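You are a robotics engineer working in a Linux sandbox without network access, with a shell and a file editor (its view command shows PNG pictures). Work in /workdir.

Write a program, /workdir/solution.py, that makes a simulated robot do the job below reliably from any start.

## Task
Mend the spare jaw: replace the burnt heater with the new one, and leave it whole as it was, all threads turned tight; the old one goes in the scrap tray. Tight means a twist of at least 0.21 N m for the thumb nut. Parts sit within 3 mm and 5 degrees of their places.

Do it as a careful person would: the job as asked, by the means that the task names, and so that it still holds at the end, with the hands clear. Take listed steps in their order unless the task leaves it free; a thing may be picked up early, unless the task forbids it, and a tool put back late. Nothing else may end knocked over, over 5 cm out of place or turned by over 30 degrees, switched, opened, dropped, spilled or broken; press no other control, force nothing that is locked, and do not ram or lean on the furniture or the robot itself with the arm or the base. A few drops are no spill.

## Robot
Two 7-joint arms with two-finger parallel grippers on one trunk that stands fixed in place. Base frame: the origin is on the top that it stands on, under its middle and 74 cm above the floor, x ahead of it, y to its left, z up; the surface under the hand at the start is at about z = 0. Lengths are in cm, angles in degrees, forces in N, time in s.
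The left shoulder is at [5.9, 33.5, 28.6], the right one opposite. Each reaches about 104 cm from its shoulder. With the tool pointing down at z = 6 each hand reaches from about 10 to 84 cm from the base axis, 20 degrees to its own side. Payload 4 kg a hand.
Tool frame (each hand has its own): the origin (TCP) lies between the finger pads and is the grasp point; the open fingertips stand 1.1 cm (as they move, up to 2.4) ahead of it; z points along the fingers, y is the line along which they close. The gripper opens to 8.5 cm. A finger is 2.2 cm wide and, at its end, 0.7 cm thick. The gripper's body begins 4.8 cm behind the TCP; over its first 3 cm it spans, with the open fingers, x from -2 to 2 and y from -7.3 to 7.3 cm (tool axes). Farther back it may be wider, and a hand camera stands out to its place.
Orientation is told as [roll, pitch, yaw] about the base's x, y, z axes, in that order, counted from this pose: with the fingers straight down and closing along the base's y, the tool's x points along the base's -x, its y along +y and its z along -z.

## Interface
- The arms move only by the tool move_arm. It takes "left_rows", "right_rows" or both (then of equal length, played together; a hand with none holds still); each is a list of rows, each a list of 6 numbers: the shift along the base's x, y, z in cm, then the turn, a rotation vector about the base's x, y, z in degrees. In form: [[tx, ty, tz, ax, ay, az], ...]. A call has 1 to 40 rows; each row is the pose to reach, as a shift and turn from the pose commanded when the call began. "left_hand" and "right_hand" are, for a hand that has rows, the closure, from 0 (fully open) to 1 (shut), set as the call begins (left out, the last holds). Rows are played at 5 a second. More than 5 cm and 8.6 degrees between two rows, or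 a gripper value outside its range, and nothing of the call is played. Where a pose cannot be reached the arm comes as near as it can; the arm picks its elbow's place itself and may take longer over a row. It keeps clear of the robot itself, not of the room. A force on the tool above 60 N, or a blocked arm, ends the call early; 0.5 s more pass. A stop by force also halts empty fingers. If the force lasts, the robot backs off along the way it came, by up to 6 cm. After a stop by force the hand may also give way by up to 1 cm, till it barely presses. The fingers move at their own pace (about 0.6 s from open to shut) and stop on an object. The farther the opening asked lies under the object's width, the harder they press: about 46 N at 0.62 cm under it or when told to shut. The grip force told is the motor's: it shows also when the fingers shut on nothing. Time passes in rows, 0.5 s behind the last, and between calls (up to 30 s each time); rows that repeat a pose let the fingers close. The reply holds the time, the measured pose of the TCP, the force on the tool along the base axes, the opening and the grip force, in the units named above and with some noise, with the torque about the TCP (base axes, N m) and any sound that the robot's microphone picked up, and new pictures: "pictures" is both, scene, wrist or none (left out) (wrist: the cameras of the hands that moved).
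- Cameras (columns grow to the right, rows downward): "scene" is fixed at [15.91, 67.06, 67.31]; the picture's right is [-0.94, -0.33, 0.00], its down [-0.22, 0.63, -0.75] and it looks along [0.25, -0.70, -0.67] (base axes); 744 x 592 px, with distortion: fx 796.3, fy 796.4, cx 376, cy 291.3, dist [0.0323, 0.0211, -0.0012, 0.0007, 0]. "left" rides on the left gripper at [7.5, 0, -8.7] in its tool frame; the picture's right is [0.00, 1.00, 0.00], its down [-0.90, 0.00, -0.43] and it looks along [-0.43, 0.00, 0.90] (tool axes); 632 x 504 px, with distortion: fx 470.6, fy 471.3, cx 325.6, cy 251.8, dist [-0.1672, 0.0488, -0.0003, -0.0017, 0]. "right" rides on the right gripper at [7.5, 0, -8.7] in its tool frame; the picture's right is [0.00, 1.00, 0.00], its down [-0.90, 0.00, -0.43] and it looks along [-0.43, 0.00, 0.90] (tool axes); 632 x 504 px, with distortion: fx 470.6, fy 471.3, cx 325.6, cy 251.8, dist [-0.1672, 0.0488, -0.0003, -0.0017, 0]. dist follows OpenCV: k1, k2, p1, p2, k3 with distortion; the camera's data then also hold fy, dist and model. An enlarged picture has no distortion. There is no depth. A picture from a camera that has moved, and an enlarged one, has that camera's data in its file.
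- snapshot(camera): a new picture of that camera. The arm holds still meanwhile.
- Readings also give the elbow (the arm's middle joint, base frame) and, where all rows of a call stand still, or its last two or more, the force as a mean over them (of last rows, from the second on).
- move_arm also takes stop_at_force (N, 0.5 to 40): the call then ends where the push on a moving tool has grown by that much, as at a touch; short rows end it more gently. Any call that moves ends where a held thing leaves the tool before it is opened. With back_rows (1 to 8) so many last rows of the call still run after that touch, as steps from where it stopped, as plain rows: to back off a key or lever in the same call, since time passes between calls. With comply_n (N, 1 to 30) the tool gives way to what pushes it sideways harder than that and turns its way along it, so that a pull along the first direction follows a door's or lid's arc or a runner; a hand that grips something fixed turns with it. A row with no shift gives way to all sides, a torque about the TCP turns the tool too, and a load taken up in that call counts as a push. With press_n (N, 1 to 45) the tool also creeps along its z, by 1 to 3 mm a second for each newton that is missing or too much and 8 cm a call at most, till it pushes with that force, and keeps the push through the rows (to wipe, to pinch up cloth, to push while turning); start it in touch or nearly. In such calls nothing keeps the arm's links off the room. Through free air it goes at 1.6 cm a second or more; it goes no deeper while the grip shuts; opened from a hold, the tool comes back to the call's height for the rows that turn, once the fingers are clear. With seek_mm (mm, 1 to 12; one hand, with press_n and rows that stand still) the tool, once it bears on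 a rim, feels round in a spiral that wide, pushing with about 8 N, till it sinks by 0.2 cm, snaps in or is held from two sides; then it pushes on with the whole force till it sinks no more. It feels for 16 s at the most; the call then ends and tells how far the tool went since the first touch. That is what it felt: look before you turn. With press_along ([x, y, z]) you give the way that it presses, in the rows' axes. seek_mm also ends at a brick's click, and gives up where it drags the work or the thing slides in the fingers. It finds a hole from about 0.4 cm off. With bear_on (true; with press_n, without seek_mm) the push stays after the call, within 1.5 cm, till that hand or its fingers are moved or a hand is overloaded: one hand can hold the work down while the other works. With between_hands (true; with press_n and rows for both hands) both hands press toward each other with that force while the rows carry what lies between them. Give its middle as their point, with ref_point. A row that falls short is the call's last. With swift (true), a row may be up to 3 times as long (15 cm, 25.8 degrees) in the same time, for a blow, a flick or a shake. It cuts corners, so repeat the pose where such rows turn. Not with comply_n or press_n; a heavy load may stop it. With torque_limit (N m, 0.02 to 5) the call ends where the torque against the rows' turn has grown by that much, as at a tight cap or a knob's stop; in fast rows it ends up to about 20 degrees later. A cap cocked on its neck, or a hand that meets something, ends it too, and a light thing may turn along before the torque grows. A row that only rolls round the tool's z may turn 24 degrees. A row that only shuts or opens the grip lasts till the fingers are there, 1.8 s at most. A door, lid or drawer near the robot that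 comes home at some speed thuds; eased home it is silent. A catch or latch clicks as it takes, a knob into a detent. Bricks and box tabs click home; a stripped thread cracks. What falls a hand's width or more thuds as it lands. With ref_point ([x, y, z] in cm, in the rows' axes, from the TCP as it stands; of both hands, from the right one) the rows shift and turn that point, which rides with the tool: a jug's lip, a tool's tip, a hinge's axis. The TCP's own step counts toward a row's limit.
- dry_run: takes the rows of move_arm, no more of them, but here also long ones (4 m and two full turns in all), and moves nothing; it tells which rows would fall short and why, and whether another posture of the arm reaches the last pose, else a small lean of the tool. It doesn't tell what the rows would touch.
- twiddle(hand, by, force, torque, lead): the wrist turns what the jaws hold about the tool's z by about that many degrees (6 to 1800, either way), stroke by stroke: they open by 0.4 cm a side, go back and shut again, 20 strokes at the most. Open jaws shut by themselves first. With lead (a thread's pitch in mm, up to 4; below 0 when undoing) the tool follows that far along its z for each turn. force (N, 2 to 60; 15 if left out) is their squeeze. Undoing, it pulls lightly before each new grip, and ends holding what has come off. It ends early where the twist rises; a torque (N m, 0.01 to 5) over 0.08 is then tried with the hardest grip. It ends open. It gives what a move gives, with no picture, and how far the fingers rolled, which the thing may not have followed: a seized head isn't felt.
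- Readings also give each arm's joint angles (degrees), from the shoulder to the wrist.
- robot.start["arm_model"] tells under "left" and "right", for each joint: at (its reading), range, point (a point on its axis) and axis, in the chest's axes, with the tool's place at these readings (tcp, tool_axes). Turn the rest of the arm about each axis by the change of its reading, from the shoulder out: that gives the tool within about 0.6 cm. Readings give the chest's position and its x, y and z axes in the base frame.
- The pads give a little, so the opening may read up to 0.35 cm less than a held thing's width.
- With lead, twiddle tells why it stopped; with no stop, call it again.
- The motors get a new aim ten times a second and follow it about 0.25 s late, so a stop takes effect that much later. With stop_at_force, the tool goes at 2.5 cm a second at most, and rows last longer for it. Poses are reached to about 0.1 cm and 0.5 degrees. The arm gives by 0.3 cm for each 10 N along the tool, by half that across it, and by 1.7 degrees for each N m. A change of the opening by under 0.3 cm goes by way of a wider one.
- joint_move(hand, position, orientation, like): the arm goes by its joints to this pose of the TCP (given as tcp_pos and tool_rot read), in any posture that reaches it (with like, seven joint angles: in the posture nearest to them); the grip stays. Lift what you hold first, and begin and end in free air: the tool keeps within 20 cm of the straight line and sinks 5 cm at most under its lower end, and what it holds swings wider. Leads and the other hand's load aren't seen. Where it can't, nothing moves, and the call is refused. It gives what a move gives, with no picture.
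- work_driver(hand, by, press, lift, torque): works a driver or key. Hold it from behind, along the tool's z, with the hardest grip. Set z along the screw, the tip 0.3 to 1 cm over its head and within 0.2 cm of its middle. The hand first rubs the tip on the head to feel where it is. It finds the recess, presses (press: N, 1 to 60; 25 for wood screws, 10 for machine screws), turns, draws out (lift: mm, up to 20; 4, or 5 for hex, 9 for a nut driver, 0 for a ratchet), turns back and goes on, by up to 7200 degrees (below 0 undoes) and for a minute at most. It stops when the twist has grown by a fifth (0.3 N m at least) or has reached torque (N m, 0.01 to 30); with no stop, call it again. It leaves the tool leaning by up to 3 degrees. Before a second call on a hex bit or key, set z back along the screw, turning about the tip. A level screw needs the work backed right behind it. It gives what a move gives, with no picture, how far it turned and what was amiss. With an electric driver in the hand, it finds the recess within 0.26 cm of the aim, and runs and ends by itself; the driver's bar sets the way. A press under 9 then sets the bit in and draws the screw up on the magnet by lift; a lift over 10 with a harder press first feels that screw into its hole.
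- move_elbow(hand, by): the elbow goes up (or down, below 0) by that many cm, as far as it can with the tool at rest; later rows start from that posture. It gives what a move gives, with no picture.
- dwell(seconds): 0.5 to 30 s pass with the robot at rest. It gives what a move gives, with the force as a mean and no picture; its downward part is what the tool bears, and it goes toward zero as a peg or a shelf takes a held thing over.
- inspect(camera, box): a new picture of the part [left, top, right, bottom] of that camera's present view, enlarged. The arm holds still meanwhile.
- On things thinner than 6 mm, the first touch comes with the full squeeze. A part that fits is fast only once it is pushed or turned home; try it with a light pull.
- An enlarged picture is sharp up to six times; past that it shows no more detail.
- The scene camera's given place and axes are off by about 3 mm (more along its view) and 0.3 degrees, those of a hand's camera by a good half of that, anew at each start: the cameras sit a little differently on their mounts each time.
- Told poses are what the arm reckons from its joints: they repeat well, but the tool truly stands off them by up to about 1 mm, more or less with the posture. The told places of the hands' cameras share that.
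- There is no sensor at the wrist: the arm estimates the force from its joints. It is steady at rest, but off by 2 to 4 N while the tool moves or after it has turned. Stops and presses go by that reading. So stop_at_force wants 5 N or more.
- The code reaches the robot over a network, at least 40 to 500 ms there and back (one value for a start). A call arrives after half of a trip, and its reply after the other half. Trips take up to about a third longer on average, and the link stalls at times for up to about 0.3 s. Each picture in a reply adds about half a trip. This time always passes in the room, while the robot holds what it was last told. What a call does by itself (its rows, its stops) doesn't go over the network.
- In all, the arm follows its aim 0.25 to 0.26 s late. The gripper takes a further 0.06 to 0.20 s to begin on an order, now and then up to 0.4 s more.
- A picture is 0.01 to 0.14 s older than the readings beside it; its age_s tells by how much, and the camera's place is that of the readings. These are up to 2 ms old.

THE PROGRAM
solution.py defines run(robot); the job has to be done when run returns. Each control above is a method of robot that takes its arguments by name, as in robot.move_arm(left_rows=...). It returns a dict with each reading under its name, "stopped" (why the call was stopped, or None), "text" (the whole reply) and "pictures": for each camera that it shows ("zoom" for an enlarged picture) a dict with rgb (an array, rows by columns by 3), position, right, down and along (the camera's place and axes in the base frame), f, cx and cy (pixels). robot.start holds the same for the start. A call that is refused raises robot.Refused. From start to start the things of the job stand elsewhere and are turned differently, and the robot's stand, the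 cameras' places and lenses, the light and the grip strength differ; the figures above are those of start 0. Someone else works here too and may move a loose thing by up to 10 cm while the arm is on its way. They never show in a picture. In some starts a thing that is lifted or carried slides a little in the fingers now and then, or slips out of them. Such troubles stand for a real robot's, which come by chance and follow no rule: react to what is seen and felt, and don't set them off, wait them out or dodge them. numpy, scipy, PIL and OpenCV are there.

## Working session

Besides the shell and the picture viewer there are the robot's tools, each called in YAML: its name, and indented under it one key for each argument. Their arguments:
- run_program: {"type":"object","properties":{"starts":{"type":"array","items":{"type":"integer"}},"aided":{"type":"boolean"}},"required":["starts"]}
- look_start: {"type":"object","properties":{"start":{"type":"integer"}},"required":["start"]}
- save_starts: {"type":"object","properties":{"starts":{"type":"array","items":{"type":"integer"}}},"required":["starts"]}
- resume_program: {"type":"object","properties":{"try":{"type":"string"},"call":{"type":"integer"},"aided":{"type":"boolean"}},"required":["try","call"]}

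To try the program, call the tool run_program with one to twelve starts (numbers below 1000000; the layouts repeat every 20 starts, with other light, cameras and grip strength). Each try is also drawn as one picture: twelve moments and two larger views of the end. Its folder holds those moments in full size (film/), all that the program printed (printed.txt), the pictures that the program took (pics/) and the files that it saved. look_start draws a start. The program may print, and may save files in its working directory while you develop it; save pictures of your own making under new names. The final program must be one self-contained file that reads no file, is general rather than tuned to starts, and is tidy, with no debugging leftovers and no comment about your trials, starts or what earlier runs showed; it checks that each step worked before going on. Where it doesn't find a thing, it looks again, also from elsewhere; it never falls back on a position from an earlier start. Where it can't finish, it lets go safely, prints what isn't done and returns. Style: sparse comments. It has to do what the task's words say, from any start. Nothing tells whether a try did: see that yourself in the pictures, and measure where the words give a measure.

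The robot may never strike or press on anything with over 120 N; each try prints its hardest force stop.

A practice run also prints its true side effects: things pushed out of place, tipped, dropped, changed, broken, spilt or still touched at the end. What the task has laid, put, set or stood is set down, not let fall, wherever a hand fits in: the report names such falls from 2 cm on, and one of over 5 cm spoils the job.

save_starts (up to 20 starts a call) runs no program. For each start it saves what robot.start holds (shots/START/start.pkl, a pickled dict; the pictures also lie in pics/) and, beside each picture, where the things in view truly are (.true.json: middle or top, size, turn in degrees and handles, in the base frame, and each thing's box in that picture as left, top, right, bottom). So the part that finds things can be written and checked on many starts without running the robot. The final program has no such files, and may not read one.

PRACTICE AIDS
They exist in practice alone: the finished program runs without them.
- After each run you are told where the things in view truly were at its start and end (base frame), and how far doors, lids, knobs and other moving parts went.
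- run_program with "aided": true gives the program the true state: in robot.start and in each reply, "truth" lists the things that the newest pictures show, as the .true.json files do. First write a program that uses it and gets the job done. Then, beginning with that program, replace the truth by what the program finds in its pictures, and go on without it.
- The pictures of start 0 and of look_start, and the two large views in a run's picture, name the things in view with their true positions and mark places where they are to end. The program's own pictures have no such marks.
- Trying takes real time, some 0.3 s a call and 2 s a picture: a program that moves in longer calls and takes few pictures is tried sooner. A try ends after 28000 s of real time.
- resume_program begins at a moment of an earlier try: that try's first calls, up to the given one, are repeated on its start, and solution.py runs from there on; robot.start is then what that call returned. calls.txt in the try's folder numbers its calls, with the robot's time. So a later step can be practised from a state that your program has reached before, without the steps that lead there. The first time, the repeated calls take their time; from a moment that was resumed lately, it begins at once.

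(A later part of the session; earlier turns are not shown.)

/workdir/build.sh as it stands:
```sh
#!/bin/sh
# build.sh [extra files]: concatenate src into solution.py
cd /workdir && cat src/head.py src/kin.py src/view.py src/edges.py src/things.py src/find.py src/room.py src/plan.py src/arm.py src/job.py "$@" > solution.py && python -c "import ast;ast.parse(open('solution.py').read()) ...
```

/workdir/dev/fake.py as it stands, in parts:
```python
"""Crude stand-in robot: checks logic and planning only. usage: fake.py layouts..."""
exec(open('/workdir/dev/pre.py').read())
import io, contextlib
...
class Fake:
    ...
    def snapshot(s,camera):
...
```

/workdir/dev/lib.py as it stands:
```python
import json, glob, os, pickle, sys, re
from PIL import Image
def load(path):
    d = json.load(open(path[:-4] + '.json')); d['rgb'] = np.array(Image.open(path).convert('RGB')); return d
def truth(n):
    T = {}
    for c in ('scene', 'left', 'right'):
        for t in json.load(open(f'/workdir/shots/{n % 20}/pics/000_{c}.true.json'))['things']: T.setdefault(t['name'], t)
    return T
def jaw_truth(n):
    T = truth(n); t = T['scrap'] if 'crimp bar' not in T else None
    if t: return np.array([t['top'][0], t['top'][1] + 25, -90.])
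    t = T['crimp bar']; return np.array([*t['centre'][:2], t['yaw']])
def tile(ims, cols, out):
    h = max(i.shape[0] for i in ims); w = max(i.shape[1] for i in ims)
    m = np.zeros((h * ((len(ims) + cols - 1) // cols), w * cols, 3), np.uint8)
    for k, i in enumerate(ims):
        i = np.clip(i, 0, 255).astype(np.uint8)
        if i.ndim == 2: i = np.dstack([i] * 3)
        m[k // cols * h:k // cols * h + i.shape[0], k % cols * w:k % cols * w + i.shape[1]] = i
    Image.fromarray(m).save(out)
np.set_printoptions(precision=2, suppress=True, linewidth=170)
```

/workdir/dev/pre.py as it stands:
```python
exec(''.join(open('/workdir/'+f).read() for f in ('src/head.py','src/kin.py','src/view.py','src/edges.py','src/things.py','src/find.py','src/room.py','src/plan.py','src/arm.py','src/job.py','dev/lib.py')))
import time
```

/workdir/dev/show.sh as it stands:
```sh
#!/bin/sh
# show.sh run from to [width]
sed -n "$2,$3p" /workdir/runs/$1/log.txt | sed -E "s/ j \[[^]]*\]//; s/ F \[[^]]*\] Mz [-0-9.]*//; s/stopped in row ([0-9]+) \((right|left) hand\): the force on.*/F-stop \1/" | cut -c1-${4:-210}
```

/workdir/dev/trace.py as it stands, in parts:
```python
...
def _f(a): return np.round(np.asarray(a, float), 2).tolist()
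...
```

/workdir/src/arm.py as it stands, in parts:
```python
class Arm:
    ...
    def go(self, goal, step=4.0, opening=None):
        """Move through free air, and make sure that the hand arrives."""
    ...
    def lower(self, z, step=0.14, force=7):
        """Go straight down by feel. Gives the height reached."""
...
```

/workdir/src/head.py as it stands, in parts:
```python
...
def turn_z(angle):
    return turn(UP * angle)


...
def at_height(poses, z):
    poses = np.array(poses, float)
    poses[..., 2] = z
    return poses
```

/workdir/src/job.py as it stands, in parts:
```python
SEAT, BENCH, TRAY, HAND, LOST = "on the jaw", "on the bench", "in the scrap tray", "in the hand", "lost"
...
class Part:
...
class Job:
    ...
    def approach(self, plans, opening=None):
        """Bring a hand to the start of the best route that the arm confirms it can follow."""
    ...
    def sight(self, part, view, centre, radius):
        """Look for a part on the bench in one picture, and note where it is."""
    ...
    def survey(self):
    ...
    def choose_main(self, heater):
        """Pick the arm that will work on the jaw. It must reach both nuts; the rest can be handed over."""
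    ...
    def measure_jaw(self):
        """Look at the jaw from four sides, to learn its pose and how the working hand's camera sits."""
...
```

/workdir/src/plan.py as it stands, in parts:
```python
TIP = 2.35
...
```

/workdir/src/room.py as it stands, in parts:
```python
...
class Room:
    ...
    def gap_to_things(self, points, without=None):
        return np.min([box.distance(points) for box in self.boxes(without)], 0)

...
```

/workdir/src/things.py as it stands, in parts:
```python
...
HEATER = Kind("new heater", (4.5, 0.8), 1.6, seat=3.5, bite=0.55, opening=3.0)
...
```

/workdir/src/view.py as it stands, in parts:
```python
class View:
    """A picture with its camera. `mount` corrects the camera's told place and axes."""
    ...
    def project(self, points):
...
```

```bash
cd /workdir && cat dev/drops.py; grep -h '^DROP' runs/018_*/log.txt runs/019_*/log.txt | cut -c1-200 | head -130
```

```text
import json
def _work(self, steps):
    rng = np.random.default_rng(int(abs(self.robot.start['right_tcp_pos'][0]) * 1000))
    views = self.survey()
    heater = Part(HEATER, self.jaw, self.jaw.copy(), LOST, 0.0)
    if not any(self.sight(heater, view, (35, 0), 50) for view in views[::-1]): self.find(heater)
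    self.choose_main(heater); self.measure_jaw(); heater.home = self.jaw
    print('MOUNT', self.main.side, self.main.mount.tolist(), self.jaw.tolist())
    nuts, sleeves = ([self.seated_part(kind, along) for along in (-STUD, STUD)] for kind in (NUT, SLEEVE))
    bar, burnt = self.seated_part(BAR), self.seated_part(BURNT)
    known = {}
    def truth(part):
        out = []
        for cam in ('scene', self.arm.side):
            for t in self.robot.snapshot(camera=cam).get('truth', []):
                if t['name'] == part.kind.name and 'centre' in t and t not in out: out.append(t)
        return out
    def cycle(part, goal, count):
        for k in range(count):
            self.back_off()
            for _ in range(3):
                if not self.arm.load: self.pick(part, goal)
            arm = self.arm
            if not arm.load: return
            others = [t['centre'] for t in truth(part) if t['centre'][2] < 9.5]
            plans = self.delivery_plans(part, goal) or self.delivery_plans(part, BENCH)
            a, b = arm.pose, plans[0].route[0]
            share = rng.uniform(0, 1); p = a + share * (b - a)
            arm.go(p)
            arm.load = None; arm.grip(2 * part.kind.half[1] + 0.7); self.robot.dwell(seconds=4)
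            arm.go(at_height(arm.pose, 24), opening=WIDE)
            T = [t for t in truth(part) if all(np.linalg.norm(np.subtract(t['centre'], c)) > .3 for c in others)]
            print('DROP', part.kind.name, 'from', _f(p), 'to', [(t['centre'], t['yaw'], t['tilt']) for t in T])
            self.put(part, LOST)
            if not T: return
            t = T[0]; c = np.array(t['centre']); tilt = t['tilt']
            plain = c[2] < 1.1 and (min(tilt, 180 - tilt) < 3 and part.kind is not BAR or tilt < 3)
            if not plain:
                yaw = arm.pose[3]
                for dist, by in ((30, 0), (30, 120), (30, 240)):
                    if self.look_at(c, dist, yaw + by + np.array([-30, 0, 30]), [self.arm]): print('VIEW', part.kind.name, json.dumps([t['centre'], t['yaw'], t['tilt']]))
                self.room.note(part, [Box(np.r_[c[:2], t['yaw']], part.kind.half, c[2] + 1.5)])
                return
            self.put(part, BENCH, [*c[:2], t['yaw']])
            goal = SEAT if part.kind is not BURNT else TRAY
    for part, goal, n in ((heater, SEAT, 2), (nuts[0], BENCH, 4), (nuts[1], BENCH, 4), (sleeves[0], BENCH, 4), (sleeves[1], BENCH, 4), (bar, BENCH, 3), (burnt, TRAY, 2)):
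        try: cycle(part, goal, n)
        except (Mishap, IndexError) as m:
            print('MISHAP', part.kind.name, m)
            try:
                self.back_off()
                if self.arm.load: self.bring(part, BENCH)
            except Mishap: pass
    steps.clear()
Job.work = _work
DROP new heater from [28.96, 14.3, 12.62, 312.11, 0.02] to [([29.0, 14.3, 0.8], 132.0, 0)]
DROP new heater from [31.34, -3.48, 12.6, 273.3, 0.0] to [([45.7, -9.6, 0.8], -117.0, 90)]
DROP thumb nut from [30.72, 1.1, 12.6, 319.07, -0.04] to [([22.1, 2.1, 1.5], 94.0, 90)]
DROP thumb nut from [31.09, 9.94, 12.6, 278.91, 0.01] to [([19.5, 9.8, 0.8], 89.0, 180)]
DROP spacer sleeve from [31.49, 2.7, 12.59, 236.34, -0.02] to [([-2.7, 34.9, 1.1], -33.0, 90), ([31.5, -11.2, 6.6], -90.0, 0)]
DROP spacer sleeve from [31.2, 4.74, 12.61, 198.91, -0.02] to [([30.8, 7.4, 1.2], -81.0, 28)]
DROP crimp bar from [31.13, 11.14, 12.6, 200.72, -0.01] to [([31.1, 11.3, 1.0], -160.0, 0)]
DROP crimp bar from [31.35, 3.08, 12.59, 235.16, 0.0] to [([21.5, 14.8, 1.0], -156.0, 180)]
DROP burnt heater from [31.69, -28.34, 12.6, 269.99, 0.01] to [([31.0, -28.4, 1.3], -90.0, 0)]
DROP new heater from [20.22, 15.48, 12.59, 266.32, 0.02] to [([20.2, 15.5, 0.8], 86.0, 0)]
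DROP thumb nut from [18.67, 6.43, 12.6, 293.46, -0.01] to [([17.2, 6.3, 0.8], -172.0, 180)]
DROP spacer sleeve from [18.73, 9.31, 12.61, 209.93, 0.02] to [([18.8, 9.3, 0.8], -91.0, 0)]
DROP spacer sleeve from [15.76, 10.2, 12.6, 209.42, 12.04] to []
DROP spacer sleeve from [19.04, 3.85, 12.6, 223.35, -0.02] to []
DROP crimp bar from [13.2, 11.9, 12.6, 269.94, -0.0] to [([7.4, 11.9, 1.0], -92.0, 180)]
DROP burnt heater from [26.5, -9.81, 12.6, 270.01, -11.96] to [([25.7, -8.8, 2.8], -104.0, 17), ([25.6, -8.7, 2.8], -105.0, 17)]
DROP new heater from [32.29, 15.61, 12.6, 142.01, -0.0] to [([32.4, 15.8, 0.8], -36.0, 0)]
DROP new heater from [32.04, 9.64, 12.6, 122.94, 0.03] to [([31.1, 16.2, 0.8], -52.0, 180)]
DROP thumb nut from [21.01, 1.7, 12.6, 173.64, 0.01] to [([19.5, -5.2, 0.8], -25.0, 0)]
DROP thumb nut from [23.65, -1.28, 12.6, 154.41, -0.01] to [([22.9, -1.1, 0.8], 1.0, 0)]
DROP thumb nut from [24.74, 0.4, 12.61, 44.37, -0.02] to [([24.8, 0.4, 0.8], 43.0, 0)]
DROP thumb nut from [18.77, 1.74, 12.6, 173.31, 0.0] to [([18.7, 1.8, 0.8], 51.0, 0)]
DROP thumb nut from [20.33, -9.6, 12.6, 155.89, 0.0] to [([20.3, -9.6, 0.8], -9.0, 0)]
DROP thumb nut from [25.81, -7.96, 12.6, 174.9, 0.02] to [([14.9, -7.2, 0.8], 162.0, 180)]
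DROP spacer sleeve from [15.7, -5.48, 12.6, 151.23, -0.0] to [([17.3, -2.7, 0.8], 79.0, 180)]
DROP spacer sleeve from [24.93, 2.08, 12.6, 54.85, 0.0] to [([21.6, 0.1, 0.8], 34.0, 180)]
DROP spacer sleeve from [23.17, 1.07, 12.62, -17.18, -0.03] to [([22.6, 1.4, 0.8], 40.0, 180)]
DROP spacer sleeve from [25.21, 2.78, 12.6, 15.92, 0.02] to [([24.1, -27.0, 1.1], 95.0, 90)]
DROP spacer sleeve from [26.04, -6.13, 12.6, 149.92, -0.01] to [([18.3, -3.8, 0.8], -93.0, 180)]
DROP spacer sleeve from [25.86, -5.23, 12.61, 84.4, 0.03] to [([-3.4, 41.5, 1.1], -77.0, 90)]
DROP crimp bar from [24.21, -5.33, 12.6, 69.96, 0.03] to [([23.0, -4.6, 1.0], -77.0, 0)]
DROP burnt heater from [30.99, -21.68, 12.6, 89.99, 0.0] to [([30.1, -21.6, 2.6], -81.0, 91)]
DROP new heater from [49.38, 1.71, 12.6, 169.58, 0.06] to [([50.8, 10.1, 0.8], -18.0, 180)]
DROP thumb nut from [48.88, -12.01, 12.6, 263.0, -0.01] to [([44.3, -11.3, 0.8], 56.0, 180)]
DROP thumb nut from [61.01, -3.54, 12.62, 295.36, -0.06] to [([61.2, -3.5, 8.9], 128.0, 0)]
DROP spacer sleeve from [48.87, -10.39, 12.6, 133.43, 0.05] to [([57.3, -15.0, 0.8], 137.0, 180)]
DROP spacer sleeve from [53.23, -9.46, 12.6, 143.18, -0.03] to [([53.2, -24.2, 0.8], 130.0, 180)]
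DROP spacer sleeve from [49.58, -7.51, 12.6, 152.1, -0.01] to [([50.8, -8.4, 1.6], 122.0, 180)]
DROP new heater from [28.13, 9.07, 12.61, 274.48, -0.0] to [([43.6, 11.0, 0.8], -74.0, 180)]
DROP thumb nut from [14.1, 10.09, 12.6, 274.5, -0.0] to [([14.1, 10.1, 0.8], -5.0, 0)]
DROP thumb nut from [20.09, 10.58, 12.6, 342.91, 0.03] to [([20.5, 10.6, 0.9], -11.0, 6)]
DROP thumb nut from [23.9, 1.32, 12.59, 326.69, 0.04] to [([-6.5, 67.8, 1.5], -79.0, 90)]
DROP spacer sleeve from [16.42, 8.8, 12.6, 225.14, 0.04] to [([16.6, 8.6, 0.8], -134.0, 0)]
DROP spacer sleeve from [23.95, 10.48, 12.6, 184.14, -0.01] to [([6.3, 11.1, 0.8], -54.0, 0)]
DROP spacer sleeve from [11.41, 11.1, 12.61, 229.41, 0.03] to [([12.3, 7.0, 0.8], -79.0, 0)]
DROP spacer sleeve from [14.31, 7.51, 12.61, 215.3, 0.03] to [([16.3, 6.6, 0.8], -85.0, 0)]
DROP spacer sleeve from [29.11, -3.41, 12.61, 149.96, 0.04] to [([36.5, -9.4, 0.8], -89.0, 0)]
DROP spacer sleeve from [27.36, -1.92, 12.6, 177.53, 0.0] to [([48.3, -22.7, 0.8], -64.0, 0)]
DROP spacer sleeve from [34.59, -9.17, 12.6, 126.26, 0.01] to [([43.7, -3.0, 0.8], -94.0, 180)]
DROP crimp bar from [35.1, -8.05, 12.6, 269.97, -0.04] to [([35.1, -8.1, 1.0], -89.0, 0)]
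DROP crimp bar from [31.48, -2.61, 12.6, 270.52, 0.01] to [([35.7, -5.3, 1.0], -139.0, 0)]
DROP crimp bar from [31.16, -0.22, 12.6, 245.45, 0.01] to [([38.1, -2.0, 1.5], -127.0, 90)]
DROP burnt heater from [26.54, 5.45, 12.6, 270.02, -11.97] to [([26.7, 5.0, 4.6], -89.0, 29)]
DROP new heater from [26.82, 10.97, 12.61, 242.57, 0.0] to [([26.9, 11.0, 0.8], 63.0, 0)]
DROP new heater from [28.74, 4.58, 12.61, 253.47, 0.03] to [([21.0, 18.5, 0.8], -25.0, 90)]
DROP thumb nut from [22.95, 3.11, 12.6, 246.72, -0.03] to [([23.0, 3.0, 0.8], -14.0, 0)]
DROP thumb nut from [30.42, 1.43, 12.6, 332.05, 0.0] to [([18.0, 4.6, 0.8], 167.0, 180)]
DROP thumb nut from [23.2, 3.3, 12.61, 322.05, -0.0] to [([23.1, 4.5, 0.8], 165.0, 0), ([31.5, -11.2, 8.2], -90.0, 0)]
DROP thumb nut from [25.6, 3.52, 12.61, 340.57, 0.04] to [([15.8, 3.5, 0.8], 174.0, 0), ([31.5, -11.2, 8.2], -90.0, 0)]
DROP thumb nut from [31.48, -9.76, 12.58, 290.97, -0.07] to [([31.1, -9.1, 7.3], 23.0, 54)]
DROP spacer sleeve from [32.59, 10.44, 12.6, 150.04, 0.01] to [([36.0, 8.0, 0.8], 171.0, 180)]
DROP spacer sleeve from [34.76, 6.22, 12.62, 263.35, -0.04] to [([31.0, 8.9, 0.8], -18.0, 0)]
DROP spacer sleeve from [31.17, 5.94, 12.6, 277.41, 0.03] to [([28.4, 8.6, 1.1], -166.0, 90)]
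DROP crimp bar from [34.13, 12.28, 12.6, 303.84, 0.01] to [([34.4, 12.4, 1.5], -56.0, 20)]
DROP burnt heater from [31.35, -23.19, 12.6, 270.0, 0.01] to [([31.4, -29.6, 1.3], 91.0, 180)]
DROP new heater from [29.35, 10.7, 12.6, 271.6, 0.01] to [([19.1, 10.9, 0.8], -110.0, 90)]
DROP thumb nut from [31.89, 8.6, 12.6, 314.98, 0.01] to [([22.8, 33.5, 0.8], 89.0, 0)]
DROP thumb nut from [24.88, 27.29, 12.6, 306.13, -0.03] to [([20.3, 19.5, 0.8], 65.0, 0), ([31.5, -6.2, 8.2], -90.0, 0)]
DROP thumb nut from [25.34, 13.76, 12.6, 316.04, -0.03] to [([30.0, 13.1, 0.8], 12.0, 180)]
DROP thumb nut from [27.63, -4.96, 12.59, 294.33, -0.03] to [([-96.7, 14.5, -72.5], -179.0, 90)]
DROP spacer sleeve from [32.56, 9.63, 12.6, 269.96, 0.04] to [([33.4, 9.7, 1.6], -84.0, 0)]
DROP spacer sleeve from [32.55, 0.7, 12.6, 210.02, -0.03] to [([49.3, 4.1, 1.1], 156.0, 90)]
DROP crimp bar from [32.88, 18.29, 12.6, 187.73, 0.01] to [([32.7, 18.2, 1.0], -172.0, 0)]
DROP crimp bar from [32.64, 15.56, 12.6, 200.24, -0.04] to [([31.1, 19.2, 1.0], -175.0, 0)]
DROP crimp bar from [31.5, 5.8, 12.6, 244.85, 0.0] to [([28.3, 4.8, 5.7], -165.0, 57)]
DROP burnt heater from [31.63, -3.76, 12.6, 270.0, 0.01] to [([40.8, -4.3, 0.8], -93.0, 90)]
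DROP new heater from [25.16, 15.54, 12.6, 270.03, -0.08] to [([12.8, 14.5, 0.8], -105.0, 0)]
DROP new heater from [26.49, 5.18, 12.6, 269.97, -0.0] to [([26.8, 5.1, 6.8], -90.0, 0)]
DROP new heater from [31.43, 0.58, 12.6, 270.43, 0.0] to [([31.4, 0.2, 6.8], 79.0, 0)]
DROP new heater from [29.24, 5.93, 12.6, 292.71, 0.0] to [([19.3, 2.8, 0.8], -140.0, 0)]
DROP new heater from [27.52, 0.93, 12.6, 253.31, 0.02] to [([18.8, 2.1, 0.8], -86.0, 0)]
DROP thumb nut from [33.15, 11.6, 12.6, 272.93, -0.03] to [([41.2, 11.6, 0.8], -94.0, 0)]
DROP thumb nut from [36.91, 9.17, 12.6, 344.34, -0.06] to [([45.9, 17.5, 0.8], 38.0, 180)]
DROP thumb nut from [31.96, -3.48, 12.59, 312.72, -0.02] to [([32.0, -3.5, 6.8], 31.0, 0)]
DROP spacer sleeve from [31.69, 7.05, 12.59, 209.99, -0.0] to [([34.4, 20.8, 0.8], 68.0, 180)]
DROP spacer sleeve from [32.4, 10.26, 12.6, 182.2, -0.01] to [([31.9, 10.5, 1.6], 67.0, 180)]
DROP crimp bar from [30.94, 5.01, 12.6, 247.34, 0.02] to [([28.2, 6.1, 5.7], -169.0, 57)]
DROP burnt heater from [31.68, -20.81, 12.6, 269.99, -12.0] to [([31.6, -21.5, 1.3], -151.0, 0)]
DROP new heater from [39.61, 15.87, 12.6, 321.78, 0.0] to [([39.7, 15.6, 0.8], 142.0, 90)]
DROP thumb nut from [27.58, 9.0, 12.59, 327.44, -0.01] to [([21.6, 9.1, 0.8], 76.0, 180)]
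DROP thumb nut from [23.56, 2.12, 12.6, 328.66, -0.01] to [([23.6, 2.3, 0.8], 61.0, 0)]
DROP thumb nut from [25.2, 1.55, 12.61, 354.68, 0.08] to [([25.6, -3.8, 1.4], -164.0, 90)]
DROP spacer sleeve from [30.27, 10.68, 12.61, 210.22, 0.0] to [([15.0, -6.9, 1.1], 109.0, 90)]
DROP spacer sleeve from [20.18, 2.86, 12.6, 150.12, -0.02] to [([19.8, 2.5, 0.8], -90.0, 0)]
DROP spacer sleeve from [25.06, 0.96, 12.61, 150.07, 0.04] to [([24.6, 0.8, 1.1], -90.0, 90)]
DROP crimp bar from [25.53, 6.26, 12.6, 270.13, 0.0] to []
DROP burnt heater from [31.54, -2.27, 12.61, 270.09, -0.0] to []
```

```bash
cd /workdir && for x in "011_start301 243" "011_start305 314" "011_start310 525" "011_start313 81" "011_start315 82" "014_start300 434" "014_start301 412" "014_start315 451"; do set -- $x; echo "== $1"; dev/show.sh $1 $(( $2 - 5 )) $(( $2 + 1 )) 260 | grep -v 'part_cand\|fit_part\|= sight'; done
```

```text
== 011_start301
#162 t457 mo r 15 {'_force': 9} [26.56, 5.57, 6.76] [-0.2, -11.9, -89.6] w 2.94 
#163 t458 mo r 1  [26.55, 5.55, 6.75] [-0.2, -11.9, -89.6] w 2.94 
#164 t460 mo r 1 {'t_hand': 1.0} [26.55, 5.55, 6.76] [-0.2, -11.9, -90.1] w 1.6 
#165 t463 mo r 12  [26.54, 5.61, 12.59] [-0.2, -11.8, -90.1] w 0.0 
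  = plan (.) 3.00 3.70 -> 24 
#167 t464 mo r 7  [26.57, 5.52, 12.6] [-0.2, -11.9, -90.2] w 0.0 !! stopped in row 1 (right hand): the held thing left the tool; the commanded pose is now the measured one
burnt heater: it left the fingers
== 011_start305
#199 t466 mo l 7 {'t_hand': 0.49} [21.53, -0.1, 12.56] [0.1, 0.0, 90.1] w 4.31 
  = approach 15 4.40 -> Plan(left 38.7 [55.0, 7.0, 0.0, 85.0, 0.0, 87.0, 35.0] [[22.0, -0.0, 13.0, 90.0, 0.0], [-3.0, -20.0, 3.0, -45.0, 0.0]]) 
#200 t469 mo l 15 {'_force': 9} [21.59, -0.09, 6.75] [-0.2, -0.3, 90.1] w 4.31 
#201 t470 mo l 1  [21.59, -0.11, 6.79] [-0.2, -0.2, 90.1] w 4.31 
#202 t472 mo l 1 {'t_hand': 1.0} [21.57, -0.11, 6.79] [-0.1, -0.2, 90.1] w 2.99 
#203 t474 mo l 12  [21.63, -0.14, 11.68] [-0.2, -0.2, 90.1] w 0.0 !! stopped in row 12 (left hand): the held thing left the tool; the commanded pose is now the measured one
crimp bar: it left the fingers
== 011_start310
#336 t767 mo r 11 {'_force': 9} [7.06, 14.04, 2.51] [-0.1, 0.1, -120.2] w 4.2 
#337 t768 mo r 1  [7.07, 14.05, 2.55] [-0.1, 0.1, -120.2] w 4.2 
#338 t769 mo r 1 {'t_hand': 1.0} [7.07, 14.05, 2.56] [-0.1, 0.1, -120.2] w 2.89 
#339 t771 mo r 6  [7.12, 13.99, 12.68] [-0.1, 0.2, -120.2] w 0.0 
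  = plan (.) 4.20 0.00 -> 7 
#341 t772 mo r 12  [7.22, 13.95, 12.62] [0.1, 0.2, -120.1] w 0.0 !! stopped in row 1 (right hand): the held thing left the tool; the commanded pose is now the measured one
thumb nut: it left the fingers
== 011_start313
#43 t71 mo l 5  [12.63, 3.08, 12.57] [0.0, -12.0, 155.8] w 1.61 
  = plan (.) 3.00 3.70 -> 16 
#45 t74 mo l 8  [35.46, 20.07, 12.55] [-0.1, -12.1, 179.9] w 0.0 
  = approach 16 -> Plan(left 8.5 None [[35.0, 20.0, 13.0, 180.0, -12.0], [35.0, 20.0, 3.0, 180.0, -12.0]]) 
>> set_down new heater<in the hand [12.16, 3.22, 155.68]> on the bench [35.49, 20.0, 3.28, 179.96, -12.0]
new heater: it is no longer in the fingers
>> back_off
== 011_start315
#44 t105 mo l 5  [13.87, 3.18, 12.59] [0.1, 36.2, -62.2] w 1.6 
  = plan (.) 3.00 3.70 -> 4 
#46 t108 mo l 5  [13.9, -13.0, 12.54] [0.2, 35.7, -45.1] w 0.0 !! heard: thud
  = approach 4 -> Plan(left 17.0 None [[14.0, -13.0, 13.0, -45.0, 36.0], [14.0, -13.0, 3.0, -45.0, 36.0]]) 
>> set_down new heater<in the hand [13.21, 4.45, -62.01]> on the bench [13.98, -12.98, 3.3, -44.97, 36.0]
new heater: it is no longer in the fingers
>> back_off
== 014_start300
#267 t608 mo r 1  [43.09, 10.05, 6.73] [0.0, 0.0, -120.2] w 4.11 
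#268 t611 mo r 11 {'_force': 9} [43.05, 10.06, 2.56] [0.0, -0.1, -120.1] w 4.11 
#269 t612 mo r 1 {'t_hand': 1.0} [43.04, 10.05, 2.55] [0.0, -0.1, -120.1] w 2.88 
#270 t614 mo r 6  [43.09, 10.08, 12.67] [0.0, 0.0, -120.2] w 0.68 !! heard: thud
thumb nut: it is no longer in the fingers
>> pick thumb nut<lost [43.09, 10.08, 239.87]> on the jaw
== 014_start301
#273 t606 mo r 11 {'_force': 9} [-0.94, 16.05, 2.6] [-0.1, 0.0, -135.1] w 4.32 
#274 t608 mo r 1 {'t_hand': 1.0} [-0.95, 16.06, 2.64] [-0.2, 0.0, -135.1] w 3.01 
#275 t609 mo r 5  [-0.97, 16.03, 12.69] [-0.2, 0.0, -135.1] w 3.01 
  = plan [0.0] (.) 4.40 6.00 -> 1 
#277 t612 mo r 8  [24.29, 5.92, 12.58] [-0.2, -0.1, -93.7] w 0.0 !! stopped in row 8 (right hand): the held thing left the tool; the commanded pose is now the measured one
crimp bar: it left the fingers
== 014_start315
#279 t673 mo l 11 {'_force': 9} [4.97, -16.0, 2.53] [-0.2, -0.1, -179.9] w 4.12 
#280 t674 mo l 1  [4.99, -16.0, 2.59] [-0.1, -0.1, -179.9] w 4.12 
#281 t676 mo l 1 {'t_hand': 1.0} [4.99, -16.0, 2.57] [-0.1, -0.1, -179.4] w 2.88 
#282 t678 mo l 6  [5.03, -16.04, 12.59] [-0.1, -0.1, -179.4] w 2.88 
  = plan (.) 4.20 0.00 -> 8 
#284 t681 mo l 8  [20.02, -0.64, 12.55] [0.4, -0.1, -158.4] w 0.0 !! heard: thud | stopped in row 7 (left hand): the held thing left the tool; the commanded pose is now the measured one
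thumb nut: it left the fingers
```

```bash
cd /workdir && cat > dev/cases.py <<'EOF'
"""cases(): the awkward landings of runs 018/019 with their wrist views"""
def cases():
    out = []
    for d in sorted(glob.glob('/workdir/runs/018_*') + glob.glob('/workdir/runs/019_*')):
        L = open(d + '/log.txt').read().split('\n')
        files = sorted((f for f in glob.glob(d + '/pics/*.png') if '/000_' not in f), key=lambda f: int(f.split('/')[-1].split('_')[0]))
        k = -1; cur = None; state = []
        for l in L:
            if re.match(r'#\d+ snap', l): k += 1
            if l.startswith('MOUNT'):
                side = l.split()[1]; mount, jaw = [np.array(json.loads(x)) for x in re.findall(r'\[[^]]*\]', l)]
            if l.startswith('DROP'): cur = None
            if l.startswith('VIEW'):
                name, t = re.match(r'VIEW (.*?) (\[.*)', l).groups(); t = json.loads(t)
                if cur is None:
                    cur = dict(run=d[-3:], name=name, centre=np.array(t[0]), yaw=t[1], tilt=t[2], files=[], mount=mount, jaw=jaw, side=side); out.append(cur)
                cur['files'].append(files[k])
    return out
def views_of(c): return [View(load(f), c['mount'] if c['side'] in f.split('/')[-1] else None, 8.5) for f in c['files']]
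EOF
cat > /tmp/a.py <<'EOF'
exec(open('/workdir/dev/pre.py').read()); exec(open('/workdir/dev/cases.py').read())
C=cases(); ims=[]
for i,c in enumerate(C):
    print(i,c['run'],c['name'],c['centre'],c['yaw'],c['tilt'],len(c['files']), (c['centre']-np.r_[c['jaw'][:2],0])@turn_z(c['jaw'][2]))
    V=views_of(c)
    for k in range(3):
        if k>=len(V): ims.append(np.zeros((200,200,3))); continue
        v=V[k]; u=v.project(c['centre']); s=50 if c['name'][0] in 'ts' else 130
        im=cv2.getRectSubPix(v.rgb,(2*s,2*s),tuple(map(float,u))); im=cv2.resize(im,(200,200),interpolation=cv2.INTER_CUBIC)
        im=np.clip(im,0,255).astype(np.uint8).copy(); cv2.putText(im,str(i),(3,16),0,.6,(255,255,0),2); ims.append(im)
tile(ims[:45],9,'/tmp/m1.png'); tile(ims[45:],9,'/tmp/m2.png')
EOF
OMP_NUM_THREADS=1 python /tmp/a.py
```

```text
0 400 new heater [45.7 -9.6  0.8] -117.0 90 3 [ 4.55 14.17  0.8 ]
1 400 thumb nut [22.1  2.1  1.5] 94.0 90 3 [-7.12 -9.45  1.5 ]
2 400 spacer sleeve [-2.7 34.9  1.1] -33.0 90 1 [-39.88 -34.31   1.1 ]
3 400 spacer sleeve [30.8  7.4  1.2] -81.0 28 3 [-12.43  -0.76   1.2 ]
4 400 crimp bar [21.5 14.8  1. ] -156.0 180 3 [-19.82 -10.07   1.  ]
5 400 burnt heater [ 31.  -28.4   1.3] -90.0 0 3 [23.37 -0.5   1.3 ]
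6 401 crimp bar [ 7.4 11.9  1. ] -92.0 180 3 [ -6.97 -19.13   1.  ]
7 401 burnt heater [25.7 -8.8  2.8] -104.0 17 3 [13.71 -0.81  2.8 ]
8 402 spacer sleeve [ 24.1 -27.    1.1] 95.0 90 3 [26.98 -7.41  1.1 ]
9 402 burnt heater [ 30.1 -21.6   2.6] -81.0 91 3 [21.58 -1.41  2.6 ]
10 404 thumb nut [61.2 -3.5  8.9] 128.0 0 3 [ 6.3  -0.17  8.9 ]
11 404 spacer sleeve [50.8 -8.4  1.6] 122.0 180 3 [-4.11 -5.05  1.6 ]
12 406 thumb nut [20.5 10.6  0.9] -11.0 6 3 [-5.62 -6.04  0.9 ]
13 406 crimp bar [38.1 -2.   1.5] -127.0 90 3 [ 6.96 11.58  1.5 ]
14 406 burnt heater [26.7  5.   4.6] -89.0 29 3 [-0.03  0.17  4.6 ]
15 407 new heater [21.  18.5  0.8] -25.0 90 3 [-23.51 -10.49   0.8 ]
16 407 thumb nut [31.1 -9.1  7.3] 23.0 54 3 [ 4.09 -0.4   7.3 ]
17 407 spacer sleeve [28.4  8.6  1.1] -166.0 90 3 [-13.61  -3.09   1.1 ]
18 407 crimp bar [34.4 12.4  1.5] -56.0 20 3 [-17.41   2.91   1.5 ]
19 407 burnt heater [ 31.4 -29.6   1.3] 91.0 180 3 [24.59 -0.11  1.3 ]
20 408 new heater [19.1 10.9  0.8] -110.0 90 3 [-10.78 -12.51   0.8 ]
21 408 spacer sleeve [33.4  9.7  1.6] -84.0 0 3 [-9.59  1.79  1.6 ]
22 408 spacer sleeve [49.3  4.1  1.1] 156.0 90 3 [-3.99 17.69  1.1 ]
23 408 crimp bar [28.3  4.8  5.7] -165.0 57 3 [-4.69 -3.31  5.7 ]
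24 408 burnt heater [40.8 -4.3  0.8] -93.0 90 3 [4.41 9.19 0.8 ]
25 412 new heater [26.8  5.1  6.8] -90.0 0 3 [0.03 0.22 6.8 ]
26 416 new heater [31.4  0.2  6.8] 79.0 0 3 [-0.14 -0.23  6.8 ]
27 419 thumb nut [32.  -3.5  6.8] 31.0 0 3 [3.5  0.42 6.8 ]
28 419 spacer sleeve [31.9 10.5  1.6] 67.0 180 3 [-10.5    0.32   1.6 ]
29 419 crimp bar [28.2  6.1  5.7] -169.0 57 3 [-6.1  -3.38  5.7 ]
30 419 burnt heater [ 31.6 -21.5   1.3] -151.0 0 3 [21.5   0.03  1.3 ]
31 423 new heater [39.7 15.6  0.8] 142.0 90 3 [-10.52   8.25   0.8 ]
32 423 thumb nut [25.6 -3.8  1.4] -164.0 90 3 [ 8.84 -5.9   1.4 ]
33 423 spacer sleeve [15.  -6.9  1.1] 109.0 90 3 [ 11.91 -16.5    1.1 ]
34 423 spacer sleeve [24.6  0.8  1.1] -90.0 90 3 [ 4.24 -6.88  1.1 ]
```

View /tmp/m1.png

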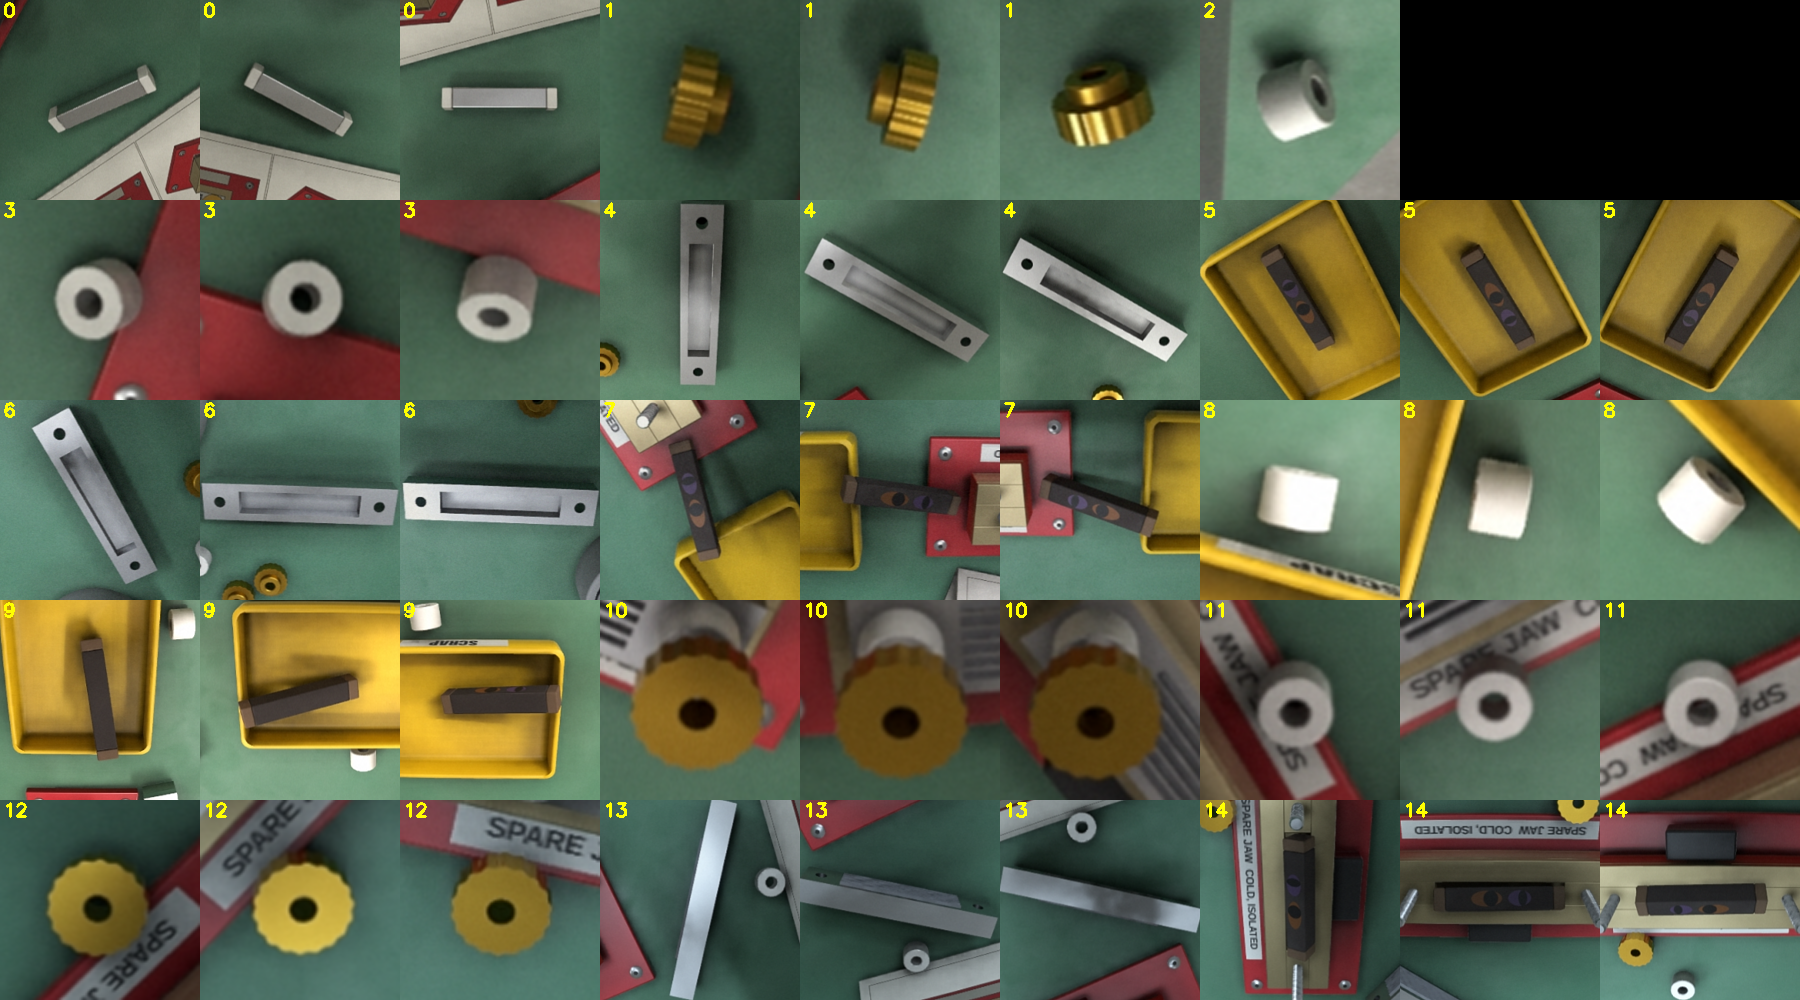

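View /tmp/m2.png

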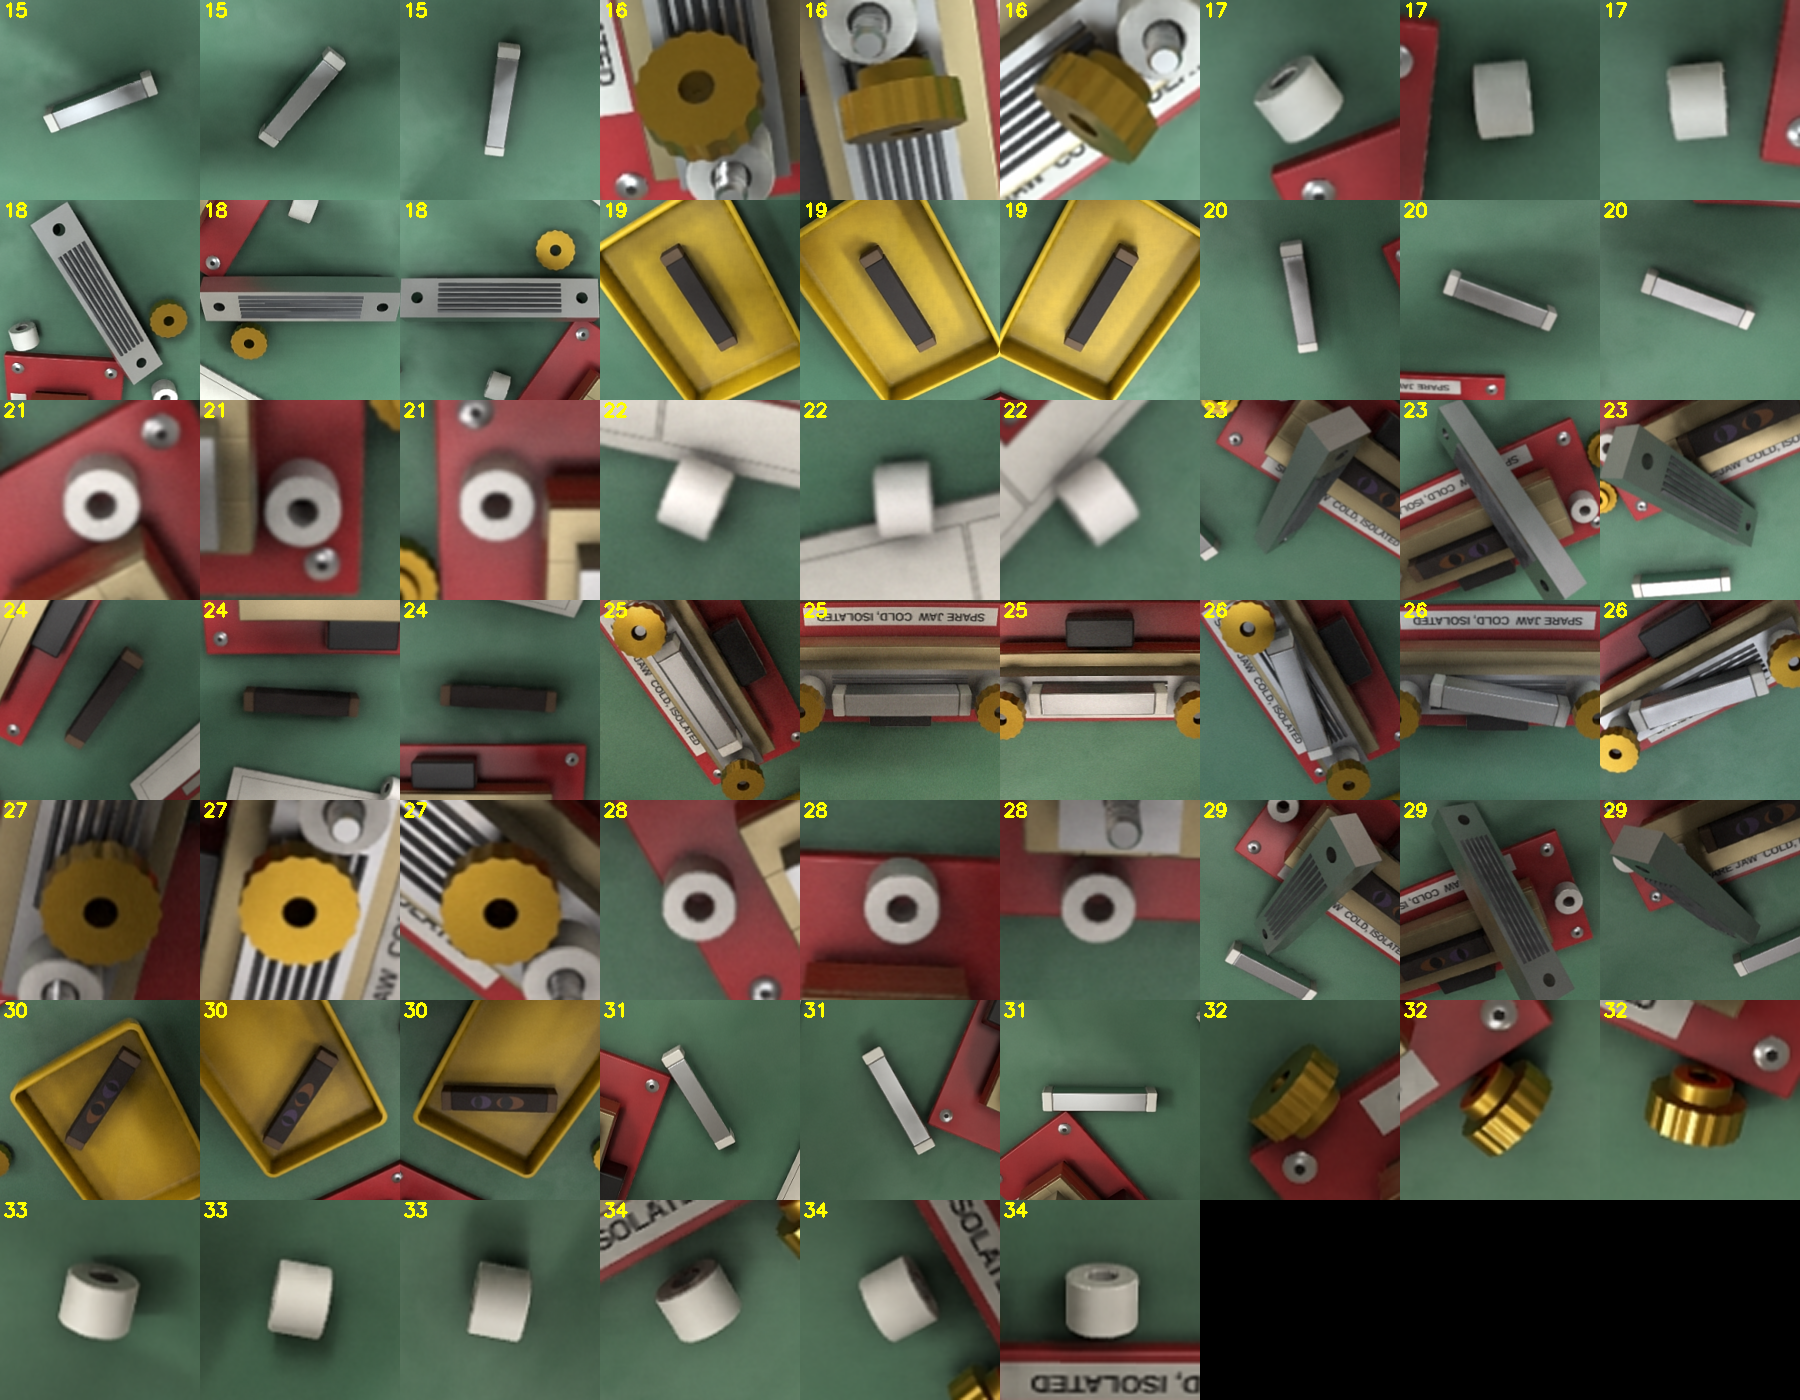

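```bash
cd /workdir
cp -r src src_v1
cat > dev/e7.py <<'EOF'

def _work(self, steps):
    views = self.survey()
    heater = Part(HEATER, self.jaw, self.jaw.copy(), LOST, 0.0)
    any(self.sight(heater, view, (35, 0), 50) for view in views[::-1])
    self.choose_main(heater); self.measure_jaw(); heater.home = self.jaw
    for pitch in (-36, -48, -60, 60, 72, 84):
        opts = np.array([[x, y, 0, yaw, pitch] for x in (16, 20, 36, 42) for y in (-16, -10, 16, 24, 30) for yaw in range(0, 360, 30)], float)
        opts = opts[self.room.gap_to_things(at_height(opts[:, :3], 0)) > 4]
        routes = np.stack([at_height(opts, 16), at_height(opts, 7)], 1)
        plan = self.approach(self.plan(routes, np.zeros(len(routes)), self.arms, 3.0), 3.0)
        if not plan: print('PITCH', pitch, 'no plan'); continue
        self.arm.go(plan.route[1])
        z = self.arm.lower(0.5, 0.2, 7)
        print('PITCH', pitch, 'stopped at', z, 'fingers would at', TIP * np.cos(np.radians(pitch)) + 1.1 * abs(np.sin(np.radians(pitch))), _f(plan.route[1]))
        self.robot.snapshot(camera='scene')
        self.arm.go(plan.route[0])
    steps.clear()
Job.work = _work
EOF
./build.sh dev/trace.py dev/e7.py
```

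```text
1388 solution.py
```

run_program:
  starts: [502]
  aided: true

```text
start 502: the program ran to its end; ended at 163 s after 78 calls; force stops 0; side effects: none; picture: runs/021_start502/film.png
truly, at the start (base frame, cm): new heater middle [32.3, 16.9, 0.8], turned -34.0 degrees; crimp bar middle [31.5, 0.0, 5.0], turned -90.0 degrees; spacer sleeve middle [31.5, 6.2, 6.6], turned -90.0 degrees; spacer sleeve middle [31.5, -6.2, 6.6], turned -90.0 degrees; thumb nut middle [31.5, 6.2, 8.2], turned -90.0 degrees; thumb nut middle [31.5, -6.2, 8.2], turned -90.0 degrees; scrap top [31.5, -25.0, 0.5], turned -90.0 degrees; leaflet middle [58.2, -12.6, 13.3], turned -89.0 degrees; scrap tray middle [31.5, -25.0, 1.5], turned -90.0 degrees
truly, at the end (base frame, cm): new heater middle [32.3, 16.9, 0.8], turned -34.0 degrees; crimp bar middle [31.5, 0.0, 5.0], turned -90.0 degrees; spacer sleeve middle [31.5, 6.2, 6.6], turned -90.0 degrees; spacer sleeve middle [31.5, -6.2, 6.6], turned -90.0 degrees; thumb nut middle [31.5, 6.2, 8.2], turned -90.0 degrees; thumb nut middle [31.5, -6.2, 8.2], turned -90.0 degrees; scrap top [31.5, -25.0, 0.5], turned -90.0 degrees
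The jaw is mended. | CPU 28 | []
```

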